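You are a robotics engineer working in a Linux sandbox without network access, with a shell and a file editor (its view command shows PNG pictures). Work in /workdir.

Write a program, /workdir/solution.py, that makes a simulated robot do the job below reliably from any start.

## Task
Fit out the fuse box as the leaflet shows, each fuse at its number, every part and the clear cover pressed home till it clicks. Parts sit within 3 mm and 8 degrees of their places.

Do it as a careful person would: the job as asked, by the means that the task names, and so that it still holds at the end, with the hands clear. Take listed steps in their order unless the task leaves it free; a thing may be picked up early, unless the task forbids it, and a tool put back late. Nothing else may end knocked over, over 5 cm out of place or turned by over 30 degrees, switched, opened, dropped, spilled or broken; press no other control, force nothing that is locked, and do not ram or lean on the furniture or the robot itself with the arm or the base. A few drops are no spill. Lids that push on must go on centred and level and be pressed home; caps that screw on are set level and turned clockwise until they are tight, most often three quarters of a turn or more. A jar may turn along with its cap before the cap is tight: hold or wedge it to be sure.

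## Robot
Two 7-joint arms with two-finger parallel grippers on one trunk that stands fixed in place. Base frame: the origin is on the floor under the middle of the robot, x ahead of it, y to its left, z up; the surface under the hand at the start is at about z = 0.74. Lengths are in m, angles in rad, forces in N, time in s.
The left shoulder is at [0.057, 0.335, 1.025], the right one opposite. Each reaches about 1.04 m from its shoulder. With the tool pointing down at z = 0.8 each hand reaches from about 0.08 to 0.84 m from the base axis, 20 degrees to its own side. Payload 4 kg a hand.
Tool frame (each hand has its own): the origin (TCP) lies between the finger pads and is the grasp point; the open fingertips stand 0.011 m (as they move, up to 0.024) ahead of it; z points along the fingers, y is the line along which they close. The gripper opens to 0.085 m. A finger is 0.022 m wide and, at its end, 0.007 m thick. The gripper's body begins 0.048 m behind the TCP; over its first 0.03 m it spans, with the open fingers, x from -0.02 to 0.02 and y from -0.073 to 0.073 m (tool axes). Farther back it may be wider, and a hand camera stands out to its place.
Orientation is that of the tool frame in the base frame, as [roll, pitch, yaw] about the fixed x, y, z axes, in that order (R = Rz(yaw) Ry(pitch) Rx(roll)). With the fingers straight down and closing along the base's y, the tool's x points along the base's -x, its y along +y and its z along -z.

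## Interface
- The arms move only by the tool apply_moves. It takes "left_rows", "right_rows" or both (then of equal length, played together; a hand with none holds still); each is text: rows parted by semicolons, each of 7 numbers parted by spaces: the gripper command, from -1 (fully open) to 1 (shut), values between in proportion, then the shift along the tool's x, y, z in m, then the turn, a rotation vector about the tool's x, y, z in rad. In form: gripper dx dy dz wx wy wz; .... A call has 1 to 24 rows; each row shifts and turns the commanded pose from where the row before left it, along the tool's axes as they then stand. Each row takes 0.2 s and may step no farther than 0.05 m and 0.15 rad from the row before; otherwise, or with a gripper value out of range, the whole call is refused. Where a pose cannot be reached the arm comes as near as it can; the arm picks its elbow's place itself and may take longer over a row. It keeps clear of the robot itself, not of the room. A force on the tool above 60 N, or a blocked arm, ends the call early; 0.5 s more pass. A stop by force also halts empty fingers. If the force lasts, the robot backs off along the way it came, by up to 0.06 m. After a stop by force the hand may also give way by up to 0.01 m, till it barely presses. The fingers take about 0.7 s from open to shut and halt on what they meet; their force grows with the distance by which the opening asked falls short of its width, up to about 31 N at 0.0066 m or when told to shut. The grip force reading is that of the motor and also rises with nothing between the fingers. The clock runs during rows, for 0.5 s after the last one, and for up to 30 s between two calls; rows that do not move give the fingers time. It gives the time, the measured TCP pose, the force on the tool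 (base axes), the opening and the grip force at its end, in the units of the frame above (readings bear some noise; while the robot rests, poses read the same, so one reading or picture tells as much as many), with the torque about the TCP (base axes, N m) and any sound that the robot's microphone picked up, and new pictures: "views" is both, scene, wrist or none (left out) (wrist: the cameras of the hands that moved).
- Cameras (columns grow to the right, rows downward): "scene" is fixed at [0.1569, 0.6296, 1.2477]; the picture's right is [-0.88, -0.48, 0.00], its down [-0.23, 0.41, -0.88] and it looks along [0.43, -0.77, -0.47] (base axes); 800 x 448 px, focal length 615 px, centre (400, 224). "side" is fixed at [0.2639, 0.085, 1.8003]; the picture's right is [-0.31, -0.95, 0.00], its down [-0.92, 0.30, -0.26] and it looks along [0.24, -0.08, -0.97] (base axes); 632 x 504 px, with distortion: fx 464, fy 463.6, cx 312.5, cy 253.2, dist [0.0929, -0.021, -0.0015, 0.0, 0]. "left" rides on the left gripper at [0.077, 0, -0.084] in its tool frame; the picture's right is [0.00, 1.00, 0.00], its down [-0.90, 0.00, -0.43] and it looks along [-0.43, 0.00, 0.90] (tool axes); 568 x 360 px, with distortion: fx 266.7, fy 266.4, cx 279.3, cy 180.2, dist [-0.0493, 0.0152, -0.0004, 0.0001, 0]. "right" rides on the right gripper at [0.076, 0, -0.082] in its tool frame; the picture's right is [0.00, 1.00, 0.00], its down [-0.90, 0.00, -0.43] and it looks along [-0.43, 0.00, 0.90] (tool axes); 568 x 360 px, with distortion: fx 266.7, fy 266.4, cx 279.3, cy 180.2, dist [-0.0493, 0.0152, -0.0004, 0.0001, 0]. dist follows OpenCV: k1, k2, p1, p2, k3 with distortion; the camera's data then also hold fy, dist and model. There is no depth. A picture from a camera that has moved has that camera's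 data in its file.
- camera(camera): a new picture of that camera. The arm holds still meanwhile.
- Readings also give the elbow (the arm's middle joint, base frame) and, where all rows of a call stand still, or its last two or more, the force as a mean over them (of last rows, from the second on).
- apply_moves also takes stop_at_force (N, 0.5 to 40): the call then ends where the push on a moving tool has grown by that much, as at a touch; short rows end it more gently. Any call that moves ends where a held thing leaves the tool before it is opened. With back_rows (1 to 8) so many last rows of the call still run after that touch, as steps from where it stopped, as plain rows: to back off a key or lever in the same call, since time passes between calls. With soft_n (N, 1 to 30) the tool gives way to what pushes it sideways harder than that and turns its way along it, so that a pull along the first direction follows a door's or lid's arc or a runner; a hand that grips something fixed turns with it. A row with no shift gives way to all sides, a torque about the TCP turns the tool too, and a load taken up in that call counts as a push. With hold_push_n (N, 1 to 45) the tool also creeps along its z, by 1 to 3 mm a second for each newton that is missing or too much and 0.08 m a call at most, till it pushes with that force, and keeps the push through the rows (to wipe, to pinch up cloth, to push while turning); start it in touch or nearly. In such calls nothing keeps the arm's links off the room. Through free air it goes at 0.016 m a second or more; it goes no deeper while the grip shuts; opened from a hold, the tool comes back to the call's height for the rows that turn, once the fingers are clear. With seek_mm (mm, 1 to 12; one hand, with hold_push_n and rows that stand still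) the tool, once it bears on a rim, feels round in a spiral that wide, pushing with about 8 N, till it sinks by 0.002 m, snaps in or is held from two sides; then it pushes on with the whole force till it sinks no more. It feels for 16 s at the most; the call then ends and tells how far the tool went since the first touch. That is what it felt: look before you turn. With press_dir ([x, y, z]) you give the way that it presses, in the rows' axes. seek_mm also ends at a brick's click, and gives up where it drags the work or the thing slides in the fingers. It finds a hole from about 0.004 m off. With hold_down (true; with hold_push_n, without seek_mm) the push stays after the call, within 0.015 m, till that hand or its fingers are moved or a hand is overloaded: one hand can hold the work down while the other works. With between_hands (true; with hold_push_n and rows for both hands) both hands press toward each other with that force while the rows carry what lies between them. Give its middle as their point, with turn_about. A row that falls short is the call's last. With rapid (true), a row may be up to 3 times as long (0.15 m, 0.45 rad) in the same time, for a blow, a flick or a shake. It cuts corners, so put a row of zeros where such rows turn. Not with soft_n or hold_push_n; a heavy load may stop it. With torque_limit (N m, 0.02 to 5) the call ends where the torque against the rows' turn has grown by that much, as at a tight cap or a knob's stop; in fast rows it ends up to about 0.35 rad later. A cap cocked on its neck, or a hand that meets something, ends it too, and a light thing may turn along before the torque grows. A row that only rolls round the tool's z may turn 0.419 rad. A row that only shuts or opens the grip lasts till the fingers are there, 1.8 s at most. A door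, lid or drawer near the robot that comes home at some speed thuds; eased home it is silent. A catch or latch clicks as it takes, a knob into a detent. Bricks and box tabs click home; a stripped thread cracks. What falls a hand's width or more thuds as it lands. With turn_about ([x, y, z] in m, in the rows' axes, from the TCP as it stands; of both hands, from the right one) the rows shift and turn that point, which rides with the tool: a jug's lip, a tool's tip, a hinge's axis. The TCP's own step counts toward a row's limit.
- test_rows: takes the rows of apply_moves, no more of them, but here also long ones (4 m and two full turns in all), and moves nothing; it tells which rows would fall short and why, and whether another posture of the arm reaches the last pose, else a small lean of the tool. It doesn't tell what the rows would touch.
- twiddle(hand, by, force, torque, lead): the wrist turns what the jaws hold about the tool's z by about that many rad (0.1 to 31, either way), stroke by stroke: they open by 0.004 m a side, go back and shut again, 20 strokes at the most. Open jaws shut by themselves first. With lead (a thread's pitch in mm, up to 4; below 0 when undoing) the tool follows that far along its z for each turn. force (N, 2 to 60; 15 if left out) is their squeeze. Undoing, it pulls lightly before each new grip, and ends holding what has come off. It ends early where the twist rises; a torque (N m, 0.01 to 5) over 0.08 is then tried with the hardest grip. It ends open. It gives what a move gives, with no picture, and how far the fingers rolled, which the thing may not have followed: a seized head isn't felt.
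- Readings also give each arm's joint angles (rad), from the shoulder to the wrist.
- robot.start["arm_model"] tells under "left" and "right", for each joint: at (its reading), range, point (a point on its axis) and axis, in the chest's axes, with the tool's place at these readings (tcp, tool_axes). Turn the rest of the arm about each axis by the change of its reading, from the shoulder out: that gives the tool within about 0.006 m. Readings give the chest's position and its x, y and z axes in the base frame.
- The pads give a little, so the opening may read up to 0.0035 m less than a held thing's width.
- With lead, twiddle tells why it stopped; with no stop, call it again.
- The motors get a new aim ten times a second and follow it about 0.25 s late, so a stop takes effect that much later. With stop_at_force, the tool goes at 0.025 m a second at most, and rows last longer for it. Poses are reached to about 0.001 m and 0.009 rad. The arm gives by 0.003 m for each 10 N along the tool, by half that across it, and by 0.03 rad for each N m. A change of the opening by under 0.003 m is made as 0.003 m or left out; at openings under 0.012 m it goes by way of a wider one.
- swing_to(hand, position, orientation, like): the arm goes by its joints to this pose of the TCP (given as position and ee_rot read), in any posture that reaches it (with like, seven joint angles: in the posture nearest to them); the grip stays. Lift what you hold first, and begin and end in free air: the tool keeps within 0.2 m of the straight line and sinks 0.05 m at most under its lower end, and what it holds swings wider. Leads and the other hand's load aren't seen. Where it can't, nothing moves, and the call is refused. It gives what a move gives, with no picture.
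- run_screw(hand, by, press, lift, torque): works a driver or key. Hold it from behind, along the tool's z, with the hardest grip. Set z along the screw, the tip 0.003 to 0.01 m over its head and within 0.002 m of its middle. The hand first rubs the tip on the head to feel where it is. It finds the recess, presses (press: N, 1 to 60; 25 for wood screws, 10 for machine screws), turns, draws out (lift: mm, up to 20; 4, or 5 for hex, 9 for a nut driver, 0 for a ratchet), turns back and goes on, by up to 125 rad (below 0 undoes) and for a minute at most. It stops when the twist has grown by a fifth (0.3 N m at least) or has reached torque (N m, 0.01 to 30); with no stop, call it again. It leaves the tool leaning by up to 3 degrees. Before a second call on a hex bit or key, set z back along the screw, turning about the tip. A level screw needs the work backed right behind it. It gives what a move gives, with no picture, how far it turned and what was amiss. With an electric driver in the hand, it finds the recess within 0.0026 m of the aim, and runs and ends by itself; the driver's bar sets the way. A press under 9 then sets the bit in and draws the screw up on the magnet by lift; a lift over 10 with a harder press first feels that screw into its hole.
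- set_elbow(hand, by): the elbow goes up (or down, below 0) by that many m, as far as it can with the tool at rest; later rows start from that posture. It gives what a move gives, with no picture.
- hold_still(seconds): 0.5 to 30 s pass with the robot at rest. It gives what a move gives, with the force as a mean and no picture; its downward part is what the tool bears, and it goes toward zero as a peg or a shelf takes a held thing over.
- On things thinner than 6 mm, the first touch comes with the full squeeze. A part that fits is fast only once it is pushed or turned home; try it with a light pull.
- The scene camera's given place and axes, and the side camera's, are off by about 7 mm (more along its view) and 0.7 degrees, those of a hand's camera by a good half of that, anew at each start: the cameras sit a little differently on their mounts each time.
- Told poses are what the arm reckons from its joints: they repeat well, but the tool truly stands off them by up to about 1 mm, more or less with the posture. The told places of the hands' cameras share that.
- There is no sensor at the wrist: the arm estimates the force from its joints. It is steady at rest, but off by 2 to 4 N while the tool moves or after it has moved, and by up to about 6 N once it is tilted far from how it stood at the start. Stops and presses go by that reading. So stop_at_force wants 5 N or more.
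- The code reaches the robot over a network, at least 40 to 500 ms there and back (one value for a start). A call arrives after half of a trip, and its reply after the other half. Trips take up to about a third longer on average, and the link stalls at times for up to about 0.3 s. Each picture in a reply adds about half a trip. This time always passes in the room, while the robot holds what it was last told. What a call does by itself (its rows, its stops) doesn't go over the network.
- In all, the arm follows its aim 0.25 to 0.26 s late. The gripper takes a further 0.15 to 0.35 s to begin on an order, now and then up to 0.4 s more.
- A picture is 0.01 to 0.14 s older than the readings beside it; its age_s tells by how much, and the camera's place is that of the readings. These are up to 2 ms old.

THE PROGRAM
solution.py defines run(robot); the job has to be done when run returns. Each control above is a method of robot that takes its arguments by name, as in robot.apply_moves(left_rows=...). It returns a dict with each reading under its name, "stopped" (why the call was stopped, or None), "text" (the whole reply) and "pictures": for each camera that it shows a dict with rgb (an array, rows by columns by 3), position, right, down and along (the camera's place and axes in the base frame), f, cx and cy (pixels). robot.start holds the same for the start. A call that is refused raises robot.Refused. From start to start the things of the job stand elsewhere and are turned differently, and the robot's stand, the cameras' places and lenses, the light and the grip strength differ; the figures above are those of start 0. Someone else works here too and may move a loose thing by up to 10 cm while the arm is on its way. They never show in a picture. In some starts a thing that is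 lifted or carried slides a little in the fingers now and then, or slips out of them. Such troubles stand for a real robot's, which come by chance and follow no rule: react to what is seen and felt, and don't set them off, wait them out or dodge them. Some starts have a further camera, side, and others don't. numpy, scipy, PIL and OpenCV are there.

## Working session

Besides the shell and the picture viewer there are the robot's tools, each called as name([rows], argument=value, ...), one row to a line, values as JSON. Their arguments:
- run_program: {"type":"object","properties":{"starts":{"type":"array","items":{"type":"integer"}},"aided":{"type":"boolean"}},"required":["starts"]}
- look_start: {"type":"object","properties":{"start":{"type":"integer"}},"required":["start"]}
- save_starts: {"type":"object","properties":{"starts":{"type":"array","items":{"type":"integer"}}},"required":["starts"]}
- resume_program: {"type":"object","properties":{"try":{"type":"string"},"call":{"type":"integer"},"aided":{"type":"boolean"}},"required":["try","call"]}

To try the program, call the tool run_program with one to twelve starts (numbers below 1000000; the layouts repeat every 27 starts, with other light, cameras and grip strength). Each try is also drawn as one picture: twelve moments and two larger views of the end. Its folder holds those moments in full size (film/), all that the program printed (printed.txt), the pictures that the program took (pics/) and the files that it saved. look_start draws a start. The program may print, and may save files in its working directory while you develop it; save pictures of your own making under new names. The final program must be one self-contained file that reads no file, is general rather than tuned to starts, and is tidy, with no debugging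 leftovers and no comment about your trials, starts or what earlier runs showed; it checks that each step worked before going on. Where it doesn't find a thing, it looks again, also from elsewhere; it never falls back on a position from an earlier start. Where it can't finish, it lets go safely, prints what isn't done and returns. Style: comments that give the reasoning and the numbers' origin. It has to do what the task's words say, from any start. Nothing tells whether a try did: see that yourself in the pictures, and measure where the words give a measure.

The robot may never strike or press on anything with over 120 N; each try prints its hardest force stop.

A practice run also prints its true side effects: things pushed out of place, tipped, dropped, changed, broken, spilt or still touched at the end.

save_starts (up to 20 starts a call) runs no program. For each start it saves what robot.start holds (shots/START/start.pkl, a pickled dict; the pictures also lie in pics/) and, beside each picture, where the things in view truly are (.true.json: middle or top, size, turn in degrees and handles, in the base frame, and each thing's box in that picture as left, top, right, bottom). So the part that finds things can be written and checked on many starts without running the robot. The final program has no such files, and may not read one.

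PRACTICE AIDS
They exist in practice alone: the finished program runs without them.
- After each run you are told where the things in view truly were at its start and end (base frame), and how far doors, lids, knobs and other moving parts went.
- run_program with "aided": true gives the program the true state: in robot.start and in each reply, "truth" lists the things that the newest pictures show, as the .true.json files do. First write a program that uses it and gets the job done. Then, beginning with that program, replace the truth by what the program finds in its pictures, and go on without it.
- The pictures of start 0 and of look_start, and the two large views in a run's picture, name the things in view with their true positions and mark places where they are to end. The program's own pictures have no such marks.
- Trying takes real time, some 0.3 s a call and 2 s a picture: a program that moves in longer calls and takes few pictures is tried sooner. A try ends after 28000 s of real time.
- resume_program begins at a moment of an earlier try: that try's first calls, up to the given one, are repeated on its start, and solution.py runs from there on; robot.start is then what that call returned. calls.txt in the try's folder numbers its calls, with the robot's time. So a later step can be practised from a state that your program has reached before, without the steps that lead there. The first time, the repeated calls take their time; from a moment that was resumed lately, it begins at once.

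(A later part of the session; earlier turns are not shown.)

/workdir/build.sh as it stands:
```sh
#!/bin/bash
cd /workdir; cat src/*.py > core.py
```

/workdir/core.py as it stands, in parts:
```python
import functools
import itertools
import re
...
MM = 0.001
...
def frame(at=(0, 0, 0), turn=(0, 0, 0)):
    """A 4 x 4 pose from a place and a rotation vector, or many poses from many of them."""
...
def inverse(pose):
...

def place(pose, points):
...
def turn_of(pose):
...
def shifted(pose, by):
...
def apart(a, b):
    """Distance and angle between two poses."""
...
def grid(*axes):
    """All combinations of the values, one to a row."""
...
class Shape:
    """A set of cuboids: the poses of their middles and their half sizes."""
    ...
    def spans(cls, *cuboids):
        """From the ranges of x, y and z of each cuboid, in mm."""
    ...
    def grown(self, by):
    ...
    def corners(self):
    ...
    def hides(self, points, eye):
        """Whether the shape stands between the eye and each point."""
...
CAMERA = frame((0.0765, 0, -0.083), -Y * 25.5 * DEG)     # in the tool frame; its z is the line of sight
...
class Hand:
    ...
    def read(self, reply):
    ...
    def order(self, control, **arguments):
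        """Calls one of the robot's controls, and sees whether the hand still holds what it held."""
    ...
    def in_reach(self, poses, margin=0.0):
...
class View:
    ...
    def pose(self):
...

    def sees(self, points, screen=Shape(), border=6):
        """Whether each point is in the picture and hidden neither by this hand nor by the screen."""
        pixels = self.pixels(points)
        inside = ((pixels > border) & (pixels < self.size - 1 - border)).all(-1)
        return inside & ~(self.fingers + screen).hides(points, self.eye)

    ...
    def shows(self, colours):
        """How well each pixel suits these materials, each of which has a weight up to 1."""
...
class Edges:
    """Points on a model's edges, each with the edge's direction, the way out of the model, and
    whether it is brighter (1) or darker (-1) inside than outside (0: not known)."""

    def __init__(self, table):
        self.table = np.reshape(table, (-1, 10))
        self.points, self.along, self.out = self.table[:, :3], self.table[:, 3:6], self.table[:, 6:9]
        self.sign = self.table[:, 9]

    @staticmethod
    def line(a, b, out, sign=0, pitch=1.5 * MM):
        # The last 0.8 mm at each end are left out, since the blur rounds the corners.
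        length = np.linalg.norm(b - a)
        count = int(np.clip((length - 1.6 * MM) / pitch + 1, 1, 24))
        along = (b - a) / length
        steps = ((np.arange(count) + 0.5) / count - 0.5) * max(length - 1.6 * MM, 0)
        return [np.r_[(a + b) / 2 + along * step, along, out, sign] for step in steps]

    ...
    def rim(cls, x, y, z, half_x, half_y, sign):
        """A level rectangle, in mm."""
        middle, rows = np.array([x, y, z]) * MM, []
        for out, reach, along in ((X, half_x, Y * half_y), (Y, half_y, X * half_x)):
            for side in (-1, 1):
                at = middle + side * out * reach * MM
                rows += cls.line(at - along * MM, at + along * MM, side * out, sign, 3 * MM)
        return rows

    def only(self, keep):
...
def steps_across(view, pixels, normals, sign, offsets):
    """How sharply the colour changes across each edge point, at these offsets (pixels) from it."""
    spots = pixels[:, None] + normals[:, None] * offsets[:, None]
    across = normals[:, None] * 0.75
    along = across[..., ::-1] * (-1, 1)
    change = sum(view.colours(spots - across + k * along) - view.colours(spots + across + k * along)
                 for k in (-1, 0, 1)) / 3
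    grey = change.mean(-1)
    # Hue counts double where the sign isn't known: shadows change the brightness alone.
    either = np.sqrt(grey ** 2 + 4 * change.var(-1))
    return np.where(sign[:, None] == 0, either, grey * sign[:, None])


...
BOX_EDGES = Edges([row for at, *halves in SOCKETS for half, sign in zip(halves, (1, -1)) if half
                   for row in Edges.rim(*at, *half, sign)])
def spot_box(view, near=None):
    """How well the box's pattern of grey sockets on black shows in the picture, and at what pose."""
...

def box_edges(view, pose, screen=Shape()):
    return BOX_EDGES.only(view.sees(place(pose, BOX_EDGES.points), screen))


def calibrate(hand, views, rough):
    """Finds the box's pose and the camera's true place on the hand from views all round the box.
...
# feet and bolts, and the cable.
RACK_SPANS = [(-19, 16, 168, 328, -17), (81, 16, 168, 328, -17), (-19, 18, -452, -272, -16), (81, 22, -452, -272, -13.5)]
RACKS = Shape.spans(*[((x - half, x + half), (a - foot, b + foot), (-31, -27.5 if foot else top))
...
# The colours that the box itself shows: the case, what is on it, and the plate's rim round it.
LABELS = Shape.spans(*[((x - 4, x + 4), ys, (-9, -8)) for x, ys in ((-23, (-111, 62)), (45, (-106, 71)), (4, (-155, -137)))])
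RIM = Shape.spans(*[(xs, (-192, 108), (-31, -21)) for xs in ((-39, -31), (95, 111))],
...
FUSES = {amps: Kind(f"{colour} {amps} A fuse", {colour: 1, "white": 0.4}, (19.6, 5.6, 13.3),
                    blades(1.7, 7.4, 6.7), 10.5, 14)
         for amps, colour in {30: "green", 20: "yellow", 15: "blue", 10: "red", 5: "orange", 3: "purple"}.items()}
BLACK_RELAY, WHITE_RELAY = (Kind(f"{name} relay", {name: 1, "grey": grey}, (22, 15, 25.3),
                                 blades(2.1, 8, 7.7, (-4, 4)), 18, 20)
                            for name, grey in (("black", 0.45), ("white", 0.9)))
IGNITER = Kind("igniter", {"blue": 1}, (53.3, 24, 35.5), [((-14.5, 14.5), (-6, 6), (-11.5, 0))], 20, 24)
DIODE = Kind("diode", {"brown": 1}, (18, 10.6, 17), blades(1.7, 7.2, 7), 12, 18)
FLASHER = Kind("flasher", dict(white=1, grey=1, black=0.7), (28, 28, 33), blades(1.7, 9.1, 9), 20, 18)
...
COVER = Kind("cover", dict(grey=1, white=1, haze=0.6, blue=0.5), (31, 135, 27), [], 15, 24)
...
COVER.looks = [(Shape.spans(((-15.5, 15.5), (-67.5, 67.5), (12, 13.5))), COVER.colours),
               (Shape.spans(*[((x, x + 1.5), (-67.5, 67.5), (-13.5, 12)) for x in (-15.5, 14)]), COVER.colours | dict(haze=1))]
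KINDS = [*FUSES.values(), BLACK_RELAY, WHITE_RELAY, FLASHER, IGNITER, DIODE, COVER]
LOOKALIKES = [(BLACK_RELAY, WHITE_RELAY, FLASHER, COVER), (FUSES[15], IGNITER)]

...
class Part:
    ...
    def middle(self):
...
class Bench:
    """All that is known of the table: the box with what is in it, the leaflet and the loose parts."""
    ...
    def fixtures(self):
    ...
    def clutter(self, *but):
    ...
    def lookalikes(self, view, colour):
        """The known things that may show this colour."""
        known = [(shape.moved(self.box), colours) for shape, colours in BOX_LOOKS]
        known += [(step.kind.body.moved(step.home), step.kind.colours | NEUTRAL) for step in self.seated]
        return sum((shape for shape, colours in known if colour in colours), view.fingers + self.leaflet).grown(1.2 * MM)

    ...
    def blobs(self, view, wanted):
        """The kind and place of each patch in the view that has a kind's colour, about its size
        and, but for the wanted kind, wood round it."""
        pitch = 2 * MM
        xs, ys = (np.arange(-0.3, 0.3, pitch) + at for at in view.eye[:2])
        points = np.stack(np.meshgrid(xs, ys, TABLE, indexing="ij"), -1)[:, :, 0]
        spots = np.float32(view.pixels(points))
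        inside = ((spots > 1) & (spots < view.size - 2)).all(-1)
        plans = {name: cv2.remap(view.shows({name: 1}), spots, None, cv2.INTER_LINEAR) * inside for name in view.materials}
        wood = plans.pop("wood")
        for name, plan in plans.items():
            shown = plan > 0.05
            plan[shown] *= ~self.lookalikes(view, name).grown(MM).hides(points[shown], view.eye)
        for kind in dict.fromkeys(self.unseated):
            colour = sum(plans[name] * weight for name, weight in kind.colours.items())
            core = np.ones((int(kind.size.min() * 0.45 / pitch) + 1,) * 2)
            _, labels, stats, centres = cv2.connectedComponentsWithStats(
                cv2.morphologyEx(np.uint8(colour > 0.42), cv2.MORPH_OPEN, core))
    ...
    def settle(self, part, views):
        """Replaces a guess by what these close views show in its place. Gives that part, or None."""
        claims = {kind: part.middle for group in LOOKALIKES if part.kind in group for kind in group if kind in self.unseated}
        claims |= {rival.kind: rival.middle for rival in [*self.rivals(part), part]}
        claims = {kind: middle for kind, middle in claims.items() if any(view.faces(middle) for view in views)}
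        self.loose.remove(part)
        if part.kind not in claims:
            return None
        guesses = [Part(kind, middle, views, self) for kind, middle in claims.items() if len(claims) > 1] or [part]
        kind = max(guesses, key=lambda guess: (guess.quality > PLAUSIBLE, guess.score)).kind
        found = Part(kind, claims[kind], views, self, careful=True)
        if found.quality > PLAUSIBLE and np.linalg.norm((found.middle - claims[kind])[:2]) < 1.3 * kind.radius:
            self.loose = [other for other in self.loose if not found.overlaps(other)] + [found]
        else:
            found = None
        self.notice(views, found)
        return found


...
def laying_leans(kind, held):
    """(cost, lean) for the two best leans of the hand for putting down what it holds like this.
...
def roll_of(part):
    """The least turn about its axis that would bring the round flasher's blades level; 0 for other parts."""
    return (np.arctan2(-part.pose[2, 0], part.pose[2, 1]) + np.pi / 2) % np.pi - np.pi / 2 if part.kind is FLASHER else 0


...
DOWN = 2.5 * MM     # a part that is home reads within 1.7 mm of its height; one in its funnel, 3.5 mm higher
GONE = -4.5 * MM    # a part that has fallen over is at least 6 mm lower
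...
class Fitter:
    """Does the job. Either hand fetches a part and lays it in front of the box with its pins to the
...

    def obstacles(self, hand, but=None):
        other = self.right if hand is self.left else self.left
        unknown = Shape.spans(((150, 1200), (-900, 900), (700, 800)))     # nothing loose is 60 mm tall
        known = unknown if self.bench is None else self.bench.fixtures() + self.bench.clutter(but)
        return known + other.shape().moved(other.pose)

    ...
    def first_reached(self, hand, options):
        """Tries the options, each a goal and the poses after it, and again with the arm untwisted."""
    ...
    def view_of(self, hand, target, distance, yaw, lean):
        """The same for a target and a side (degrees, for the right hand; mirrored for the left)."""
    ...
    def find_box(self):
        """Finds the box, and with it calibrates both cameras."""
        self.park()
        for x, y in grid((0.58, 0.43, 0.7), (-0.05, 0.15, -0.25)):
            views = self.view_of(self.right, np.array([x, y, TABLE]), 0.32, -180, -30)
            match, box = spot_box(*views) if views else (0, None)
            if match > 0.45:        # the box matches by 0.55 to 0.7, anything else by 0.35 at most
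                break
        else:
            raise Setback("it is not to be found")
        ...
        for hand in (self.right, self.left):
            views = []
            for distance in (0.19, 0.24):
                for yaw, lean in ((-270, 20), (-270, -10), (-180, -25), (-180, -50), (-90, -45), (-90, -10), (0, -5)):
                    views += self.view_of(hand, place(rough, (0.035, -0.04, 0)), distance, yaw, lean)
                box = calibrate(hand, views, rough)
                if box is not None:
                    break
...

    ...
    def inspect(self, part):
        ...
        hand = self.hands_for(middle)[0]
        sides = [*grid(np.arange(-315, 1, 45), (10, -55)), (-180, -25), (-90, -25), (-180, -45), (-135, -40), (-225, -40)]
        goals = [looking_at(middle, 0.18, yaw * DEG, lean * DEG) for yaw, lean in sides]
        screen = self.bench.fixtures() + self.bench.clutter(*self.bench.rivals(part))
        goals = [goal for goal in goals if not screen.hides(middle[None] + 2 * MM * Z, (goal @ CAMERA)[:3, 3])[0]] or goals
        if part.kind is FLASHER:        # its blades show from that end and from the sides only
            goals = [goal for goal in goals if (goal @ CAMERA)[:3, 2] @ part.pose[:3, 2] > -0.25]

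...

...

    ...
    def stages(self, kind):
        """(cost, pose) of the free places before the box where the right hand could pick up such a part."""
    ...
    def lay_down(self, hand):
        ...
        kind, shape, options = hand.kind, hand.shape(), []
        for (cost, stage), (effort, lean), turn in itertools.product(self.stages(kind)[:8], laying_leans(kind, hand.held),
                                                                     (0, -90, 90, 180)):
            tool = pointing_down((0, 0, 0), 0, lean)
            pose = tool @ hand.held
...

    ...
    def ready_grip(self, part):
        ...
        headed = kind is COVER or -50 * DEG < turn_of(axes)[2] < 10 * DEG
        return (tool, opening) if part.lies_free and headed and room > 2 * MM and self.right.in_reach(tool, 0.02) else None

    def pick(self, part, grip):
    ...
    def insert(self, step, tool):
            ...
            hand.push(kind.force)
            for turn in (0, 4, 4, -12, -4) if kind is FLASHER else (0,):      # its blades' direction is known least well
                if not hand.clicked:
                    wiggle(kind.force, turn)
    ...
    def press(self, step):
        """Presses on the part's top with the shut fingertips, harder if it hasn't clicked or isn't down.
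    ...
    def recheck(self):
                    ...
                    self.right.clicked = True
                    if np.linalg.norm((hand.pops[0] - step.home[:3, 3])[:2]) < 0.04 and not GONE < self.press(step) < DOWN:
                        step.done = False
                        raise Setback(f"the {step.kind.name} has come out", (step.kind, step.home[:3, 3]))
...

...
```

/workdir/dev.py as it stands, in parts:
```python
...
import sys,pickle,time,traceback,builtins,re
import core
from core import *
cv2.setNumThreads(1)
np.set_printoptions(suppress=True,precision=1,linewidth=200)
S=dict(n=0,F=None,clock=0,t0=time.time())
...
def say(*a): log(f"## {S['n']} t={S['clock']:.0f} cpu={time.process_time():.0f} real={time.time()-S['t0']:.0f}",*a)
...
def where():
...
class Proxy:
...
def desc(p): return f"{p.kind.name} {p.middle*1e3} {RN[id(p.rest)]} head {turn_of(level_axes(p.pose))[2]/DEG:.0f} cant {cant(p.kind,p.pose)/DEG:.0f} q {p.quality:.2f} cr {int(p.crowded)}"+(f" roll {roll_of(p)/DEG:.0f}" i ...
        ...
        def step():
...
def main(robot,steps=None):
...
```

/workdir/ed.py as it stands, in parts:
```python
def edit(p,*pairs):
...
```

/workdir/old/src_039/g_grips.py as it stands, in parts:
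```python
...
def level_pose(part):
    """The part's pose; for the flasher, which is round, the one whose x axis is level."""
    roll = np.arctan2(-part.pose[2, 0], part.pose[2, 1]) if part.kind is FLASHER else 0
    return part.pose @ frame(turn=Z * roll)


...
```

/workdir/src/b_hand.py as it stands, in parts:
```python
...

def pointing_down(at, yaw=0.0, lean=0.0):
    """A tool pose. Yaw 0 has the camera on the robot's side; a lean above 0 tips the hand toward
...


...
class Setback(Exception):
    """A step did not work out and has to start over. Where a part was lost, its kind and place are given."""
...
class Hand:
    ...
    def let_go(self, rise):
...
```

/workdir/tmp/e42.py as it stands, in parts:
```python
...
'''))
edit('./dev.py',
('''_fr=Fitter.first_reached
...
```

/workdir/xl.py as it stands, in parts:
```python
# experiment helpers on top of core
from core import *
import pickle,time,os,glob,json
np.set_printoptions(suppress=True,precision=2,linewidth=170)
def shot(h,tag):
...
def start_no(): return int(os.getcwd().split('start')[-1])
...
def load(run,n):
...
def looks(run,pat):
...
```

```bash
cd /workdir; cp -r src old/src_047; cat > tmp/unused.py <<'E'
import ast,re,collections
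src=open('/workdir/core.py').read(); T=ast.parse(src)
names=collections.Counter()
for n in ast.walk(T):
    if isinstance(n,ast.Name) and isinstance(n.ctx,ast.Load): names[n.id]+=1
    if isinstance(n,ast.Attribute) and isinstance(n.ctx,ast.Load): names[n.attr]+=1
for n in ast.walk(T):
    if isinstance(n,(ast.FunctionDef,ast.ClassDef)) and not names[n.name] and not n.name.startswith('__'): print('def',n.name)
    if isinstance(n,ast.Attribute) and isinstance(n.ctx,ast.Store) and not names[n.attr]: print('attr',n.attr)
    if isinstance(n,ast.FunctionDef):
        st={m.id for m in ast.walk(n) if isinstance(m,ast.Name) and isinstance(m.ctx,ast.Store)}|{a.arg for a in n.args.args}
        ld={m.id for m in ast.walk(n) if isinstance(m,ast.Name) and isinstance(m.ctx,ast.Load)}
        if st-ld-{'_','self','cls'}: print('local',n.name,st-ld-{'_','self','cls'})
for n in T.body:
    if isinstance(n,ast.Assign):
        for m in ast.walk(n.targets[0]):
            if isinstance(m,ast.Name) and not names[m.id]: print('global',m.id)
# default arguments never given
calls=collections.defaultdict(list)
for n in ast.walk(T):
    if isinstance(n,ast.Call): calls[getattr(n.func,'attr',getattr(n.func,'id',None))].append(n)
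for n in ast.walk(T):
    if isinstance(n,ast.FunctionDef) and not n.name.startswith('__'):
        args=[a.arg for a in n.args.args if a.arg not in('self','cls')]
        for i,a in list(enumerate(args))[len(args)-len(n.args.defaults):]:
            g=[len(c.args)>i or any(k.arg==a for k in c.keywords) or any(isinstance(x,ast.Starred) for x in c.args) for c in calls[n.name]]
            if not any(g): print('never given',n.name,a)
            elif all(g): print('always given',n.name,a)
for i,l in enumerate(src.split('\n'),1):
    if len(l)>120: print(i,len(l),l[:70])
E
python tmp/unused.py
```

```text
def run
global KINDS
always given pointing_down yaw
always given spot_box near
never given box_edges screen
never given sees border
always given line sign
always given line pitch
never given obstacles but
783 121 RACK_SPANS = [(-19, 16, 168, 328, -17), (81, 16, 168, 328, -17), (-19,
800 125 LABELS = Shape.spans(*[((x - 4, x + 4), ys, (-9, -8)) for x, ys in ((-
849 127                (Shape.spans(*[((x, x + 1.5), (-67.5, 67.5), (-13.5, 12
1169 121         return sum((shape for shape, colours in known if colour in col
1209 123         plans = {name: cv2.remap(view.shows({name: 1}), spots, None, c
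1263 125         claims = {kind: part.middle for group in LOOKALIKES if part.ki
1321 121     return (np.arctan2(-part.pose[2, 0], part.pose[2, 1]) + np.pi / 2)
1502 129         for spot in ((0.58, 0.12), (0.75, 0.12), (0.75, 0.36), (0.58, 
1503 123                      (0.4, -0.56), (0.58, -0.56), (0.75, -0.56), (0.75
1545 122         sides = [*grid(np.arange(-315, 1, 45), (10, -55)), (-180, -25)
1548 123         goals = [goal for goal in goals if not screen.hides(middle[Non
1716 122         for (cost, stage), (effort, lean), turn in itertools.product(s
1768 123         return (tool, opening) if part.lies_free and headed and room >
1839 121             for turn in (0, 4, 4, -12, -4) if kind is FLASHER else (0,
1941 123                     if np.linalg.norm((hand.pops[0] - step.home[:3, 3]
```

```bash
cd /workdir; cat ed.py; cat > tmp/e1.py <<'E'
from ed import edit
edit('src/a_base.py',('import functools\n','''"""Fits out the fuse box: relays, flasher, igniter, diode, fuses and cover, in the leaflet's order.

The hands' cameras are calibrated on the box itself, and the loose parts are found by their colours and
shapes. Each part is laid down in front of the box, picked up again in a grip that can stand it upright,
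pushed into its socket and pressed till it clicks. A step that fails raises a Setback and starts over
from what is then seen. Lengths are in m and poses in the base frame, unless something else is said.
"""
import functools
'''))
edit('src/c_see.py',
('''    def sees(self, points, screen=Shape(), border=6):
        """Whether each point is in the picture and hidden neither by this hand nor by the screen."""
        pixels = self.pixels(points)
        inside = ((pixels > border) & (pixels < self.size - 1 - border)).all(-1)
''','''    def sees(self, points, screen=Shape()):
        """Whether each point is well inside the picture and hidden neither by this hand nor by the screen."""
        pixels = self.pixels(points)
        inside = ((pixels > 6) & (pixels < self.size - 7)).all(-1)
'''),
('''    whether it is brighter (1) or darker (-1) inside than outside (0: not known)."""''','''    whether it is brighter (1) or darker (-1) inside than outside."""'''),
('''    def line(a, b, out, sign=0, pitch=1.5 * MM):
        # The last 0.8 mm at each end are left out, since the blur rounds the corners.
''','''    def line(a, b, out, sign):
        """Points about 3 mm apart. The last 0.8 mm at each end are left out, since the blur rounds the corners."""
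'''),
('''(length - 1.6 * MM) / pitch + 1''','''(length - 1.6 * MM) / (3 * MM) + 1'''),
('''side * out, sign, 3 * MM)''','''side * out, sign)'''),
('''    """How sharply the colour changes across each edge point, at these offsets (pixels) from it."""''','''    """How sharply the brightness changes across each edge point, at these offsets (pixels) from it."""'''),
('''    grey = change.mean(-1)
    # Hue counts double where the sign isn't known: shadows change the brightness alone.
    either = np.sqrt(grey ** 2 + 4 * change.var(-1))
    return np.where(sign[:, None] == 0, either, grey * sign[:, None])
''','''    return change.mean(-1) * sign[:, None]
'''))
edit('src/d_box.py',
('''def box_edges(view, pose, screen=Shape()):
    return BOX_EDGES.only(view.sees(place(pose, BOX_EDGES.points), screen))''','''def box_edges(view, pose):
    return BOX_EDGES.only(view.sees(place(pose, BOX_EDGES.points)))'''),
('''RACK_SPANS = [(-19, 16, 168, 328, -17), (81, 16, 168, 328, -17), (-19, 18, -452, -272, -16), (81, 22, -452, -272, -13.5)]''',
'''RACK_SPANS = [(-19, 16, 168, 328, -17), (81, 16, 168, 328, -17),
              (-19, 18, -452, -272, -16), (81, 22, -452, -272, -13.5)]'''),
('''LABELS = Shape.spans(*[((x - 4, x + 4), ys, (-9, -8)) for x, ys in ((-23, (-111, 62)), (45, (-106, 71)), (4, (-155, -137)))])''',
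'''LABELS = Shape.spans(*[((x - 4, x + 4), ys, (-9, -8))
                       for x, ys in ((-23, (-111, 62)), (45, (-106, 71)), (4, (-155, -137)))])'''))
edit('src/e_parts.py',
('''               (Shape.spans(*[((x, x + 1.5), (-67.5, 67.5), (-13.5, 12)) for x in (-15.5, 14)]), COVER.colours | dict(haze=1))]''',
'''               (Shape.spans(*[((x, x + 1.5), (-67.5, 67.5), (-13.5, 12)) for x in (-15.5, 14)]),
                COVER.colours | dict(haze=1))]'''),
('''KINDS = [*FUSES.values(), BLACK_RELAY, WHITE_RELAY, FLASHER, IGNITER, DIODE, COVER]\n''',''))
edit('src/f_bench.py',
('''        return sum((shape for shape, colours in known if colour in colours), view.fingers + self.leaflet).grown(1.2 * MM)''',
'''        shapes = (shape for shape, colours in known if colour in colours)
        return sum(shapes, view.fingers + self.leaflet).grown(1.2 * MM)'''),
('''        plans = {name: cv2.remap(view.shows({name: 1}), spots, None, cv2.INTER_LINEAR) * inside for name in view.materials}''',
'''        plans = {name: cv2.remap(view.shows({name: 1}), spots, None, cv2.INTER_LINEAR) * inside
                 for name in view.materials}'''),
('''        claims = {kind: part.middle for group in LOOKALIKES if part.kind in group for kind in group if kind in self.unseated}''',
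'''        claims = {kind: part.middle for group in LOOKALIKES if part.kind in group
                  for kind in group if kind in self.unseated}'''))
edit('src/g_grips.py',
('''    return (np.arctan2(-part.pose[2, 0], part.pose[2, 1]) + np.pi / 2) % np.pi - np.pi / 2 if part.kind is FLASHER else 0''',
'''    roll = np.arctan2(-part.pose[2, 0], part.pose[2, 1]) if part.kind is FLASHER else 0
    return (roll + np.pi / 2) % np.pi - np.pi / 2'''))
edit('src/h_work.py',
('''    def obstacles(self, hand, but=None):''','''    def obstacles(self, hand):'''),
('''self.bench.fixtures() + self.bench.clutter(but)''','''self.bench.fixtures() + self.bench.clutter()'''),
('''        views = []
        for spot in ((0.58, 0.12), (0.75, 0.12), (0.75, 0.36), (0.58, 0.36), (0.4, 0.36), (0.4, 0.12), (0.4, -0.1), (0.4, -0.33),
                     (0.4, -0.56), (0.58, -0.56), (0.75, -0.56), (0.75, -0.33), (0.58, -0.33), (0.58, -0.1), (0.75, -0.1)):
''','''        views = []
        for spot in ((0.58, 0.12), (0.75, 0.12), (0.75, 0.36), (0.58, 0.36), (0.4, 0.36),       # a round of the table
                     (0.4, 0.12), (0.4, -0.1), (0.4, -0.33), (0.4, -0.56), (0.58, -0.56),
                     (0.75, -0.56), (0.75, -0.33), (0.58, -0.33), (0.58, -0.1), (0.75, -0.1)):
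'''),
('''        sides = [*grid(np.arange(-315, 1, 45), (10, -55)), (-180, -25), (-90, -25), (-180, -45), (-135, -40), (-225, -40)]
''','''        sides = [*grid(np.arange(-315, 1, 45), (10, -55)),
                 (-180, -25), (-90, -25), (-180, -45), (-135, -40), (-225, -40)]      # within reach for far parts too
'''),
('''        goals = [goal for goal in goals if not screen.hides(middle[None] + 2 * MM * Z, (goal @ CAMERA)[:3, 3])[0]] or goals
''','''        top = middle[None] + 2 * MM * Z
        goals = [goal for goal in goals if not screen.hides(top, (goal @ CAMERA)[:3, 3])[0]] or goals
'''),
('''        for (cost, stage), (effort, lean), turn in itertools.product(self.stages(kind)[:8], laying_leans(kind, hand.held),
                                                                     (0, -90, 90, 180)):
''','''        stages, leans = self.stages(kind)[:8], laying_leans(kind, hand.held)
        for (cost, stage), (effort, lean), turn in itertools.product(stages, leans, (0, -90, 90, 180)):
'''),
('''        return (tool, opening) if part.lies_free and headed and room > 2 * MM and self.right.in_reach(tool, 0.02) else None
''','''        ready = part.lies_free and headed and room > 2 * MM and self.right.in_reach(tool, 0.02)
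        return (tool, opening) if ready else None
'''),
('''            for turn in (0, 4, 4, -12, -4) if kind is FLASHER else (0,):      # its blades' direction is known least well
''','''            for turn in (0, 4, 4, -12, -4) if kind is FLASHER else (0,):    # its blades' heading is known least well
'''),
('''                    if np.linalg.norm((hand.pops[0] - step.home[:3, 3])[:2]) < 0.04 and not GONE < self.press(step) < DOWN:
''','''                    near = np.linalg.norm((hand.pops[0] - step.home[:3, 3])[:2]) < 0.04
                    if near and not GONE < self.press(step) < DOWN:
'''))
edit('dev.py',('import core\nfrom core import *\n','import core\nfrom core import *\nKINDS=[*FUSES.values(), BLACK_RELAY, WHITE_RELAY, FLASHER, IGNITER, DIODE, COVER]\n'))
edit('xl.py',('from core import *\n','from core import *\nKINDS=[*FUSES.values(), BLACK_RELAY, WHITE_RELAY, FLASHER, IGNITER, DIODE, COVER]\n'))
E
python tmp/e1.py; ./build.sh; python tmp/unused.py; grep -n "spot_box(" core.py
```

```text
def edit(p,*pairs):
    p='/workdir/src/'+p if '/' not in p else p
    s=open(p).read()
    for a,b in pairs:
        assert a in s,(p,a)
        s=s.replace(a,b)
    open(p,'w').write(s)
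def swap(p,start,end,new):
    p='/workdir/src/'+p if '/' not in p else p; s=open(p).read(); i=s.index(start); j=s.index(end,i) if end else len(s)
    open(p,'w').write(s[:i]+new+s[j:])
def run
always given pointing_down yaw
always given spot_box near
727:def spot_box(view, near=None):
761:        error = inverse(view.pose) @ rough @ inverse(spot_box(view, rough)[1]) @ view.pose
1477:            match, box = spot_box(*views) if views else (0, None)Traceback (most recent call last):
  File "/workdir/tmp/e1.py", line 100, in <module>
    edit('dev.py',('import core\nfrom core import *\n','import core\nfrom core import *\nKINDS=[*FUSES.values(), BLACK_RELAY, WHITE_RELAY, FLASHER, IGNITER, DIODE, COVER]\n'))
    ~~~~^^^^^^^^^^^^^^^^^^^^^^^^^^^^^^^^^^^^^^^^^^^^^^^^^^^^^^^^^^^^^^^^^^^^^^^^^^^^^^^^^^^^^^^^^^^^^^^^^^^^^^^^^^^^^^^^^^^^^^^^^^^^^^^^^^^^^^^^^^^^^^^^^^^^^^^^^^^^^^^^^^^^^^^
  File "/workdir/ed.py", line 3, in edit
    s=open(p).read()
      ~~~~^^^
FileNotFoundError: [Errno 2] No such file or directory: '/workdir/src/dev.py'
```

```bash
cd /workdir; python - <<'E'
from ed import edit
K='KINDS=[*FUSES.values(), BLACK_RELAY, WHITE_RELAY, FLASHER, IGNITER, DIODE, COVER]\n'
edit('./dev.py',('import core\nfrom core import *\n','import core\nfrom core import *\n'+K))
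edit('./xl.py',('from core import *\n','from core import *\n'+K))
edit('src/b_hand.py',('def pointing_down(at, yaw=0.0, lean=0.0):','def pointing_down(at, yaw, lean=0.0):'))
E
./build.sh; cat > tmp/exp_cover2.py <<'E'
import sys; sys.path.insert(0,'/workdir'); import dev; from dev import *
def run(robot):
    s=start_no(); rng=np.random.default_rng(s)
    todo=[['near','across','near'],['across','near','across']][s%2]
    S['cap']=3300
    def truth(h):
        T=h.robot.camera(camera=h.name).get('truth') or []; T=T['things'] if isinstance(T,dict) else T
        T=[t for t in T if 'cover' in t['name']]; B=S['F'].bench
        say('TRUTH',[(place(inverse(B.box),np.array(t['centre']))*1e3,t.get('yaw'),t.get('tilt')) for t in T])
        return T
    _insert=Fitter.insert
    def insert(self,step,tool):
        h=self.right
        if step.kind is COVER and todo and S['clock']<S['cap']-150:
            if 'first' not in S: S['first']=1; S['cap']=S['clock']+620
            what=todo.pop(0); over=shifted(tool,Z*.037)
            if what=='near': goal=shifted(over,X*rng.uniform(-.024,-.006))
            else:
                at=place(self.bench.box,(rng.uniform(-.01,.08),rng.uniform(-.11,.05),0))
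                goal=frame(np.r_[at[:2],over[2,3]+.022],Z*rng.uniform(-1.5,1.5))@shifted(over,-over[:3,3])
            if self.first_reached(h,[(goal,)]) is not None:
                at=(h.pose@h.held)[:3,3]; h.let_go(.05); say('DROP',what,place(inverse(self.bench.box),at)*1e3)
                self.view_of(h,np.r_[at[:2],.77],.25,-180,-25); T=truth(h); c=np.array(T[0]['centre']) if T else at
                if c[2]>.758:
                    for yaw,lean in((-270,10),(-90,-55),(0,10),(-180,10)): self.view_of(h,c,.18,yaw,lean)
                raise Setback('dropped on purpose',(COVER,at))
        _insert(self,step,tool)
    Fitter.insert=insert
    _settle=Bench.settle
    def settle(self,part,views):
        r=_settle(self,part,views)
        if part.kind is COVER: say('saw',r and desc(r))
        return r
    Bench.settle=settle
    dev.main(robot)
E
cp tmp/exp_cover2.py solution.py; python -c "
import solution
from xl import *
v=[load('047_start1601',n) for n in looks('047_start1601','find_box')]
h=v[1].hand; h.mount[:]=0; V=[x for x in v if x.d['hand']=='right'][1:]
for x in V: x.hand=h
m,b=spot_box(V[0]) ; print(m,b[:3,3]); print(calibrate(h,V,frame(np.r_[b[:2,3],.771],turn_of(b)))[:3,3]*1e3,h.mount, v[-1].d['box'][:3,3]*1e3)
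"; python -c "print([s%27 for s in range(1580,1592)])"
```

```text
[14, 15, 16, 17, 18, 19, 20, 21, 22, 23, 24, 25]
```

```bash
cd /workdir; cat log.txt; rm log.txt
```

```text
## 0 t=0 cpu=2 real=2 0.5568159222602844 [ 0.54 -0.12  0.77]
## 0 t=0 cpu=4 real=4 [ 547.05 -118.51  770.73] [-2.28 -0.64  5.02 -0.85  2.43  5.02] [ 547.06 -118.51  770.73]
```

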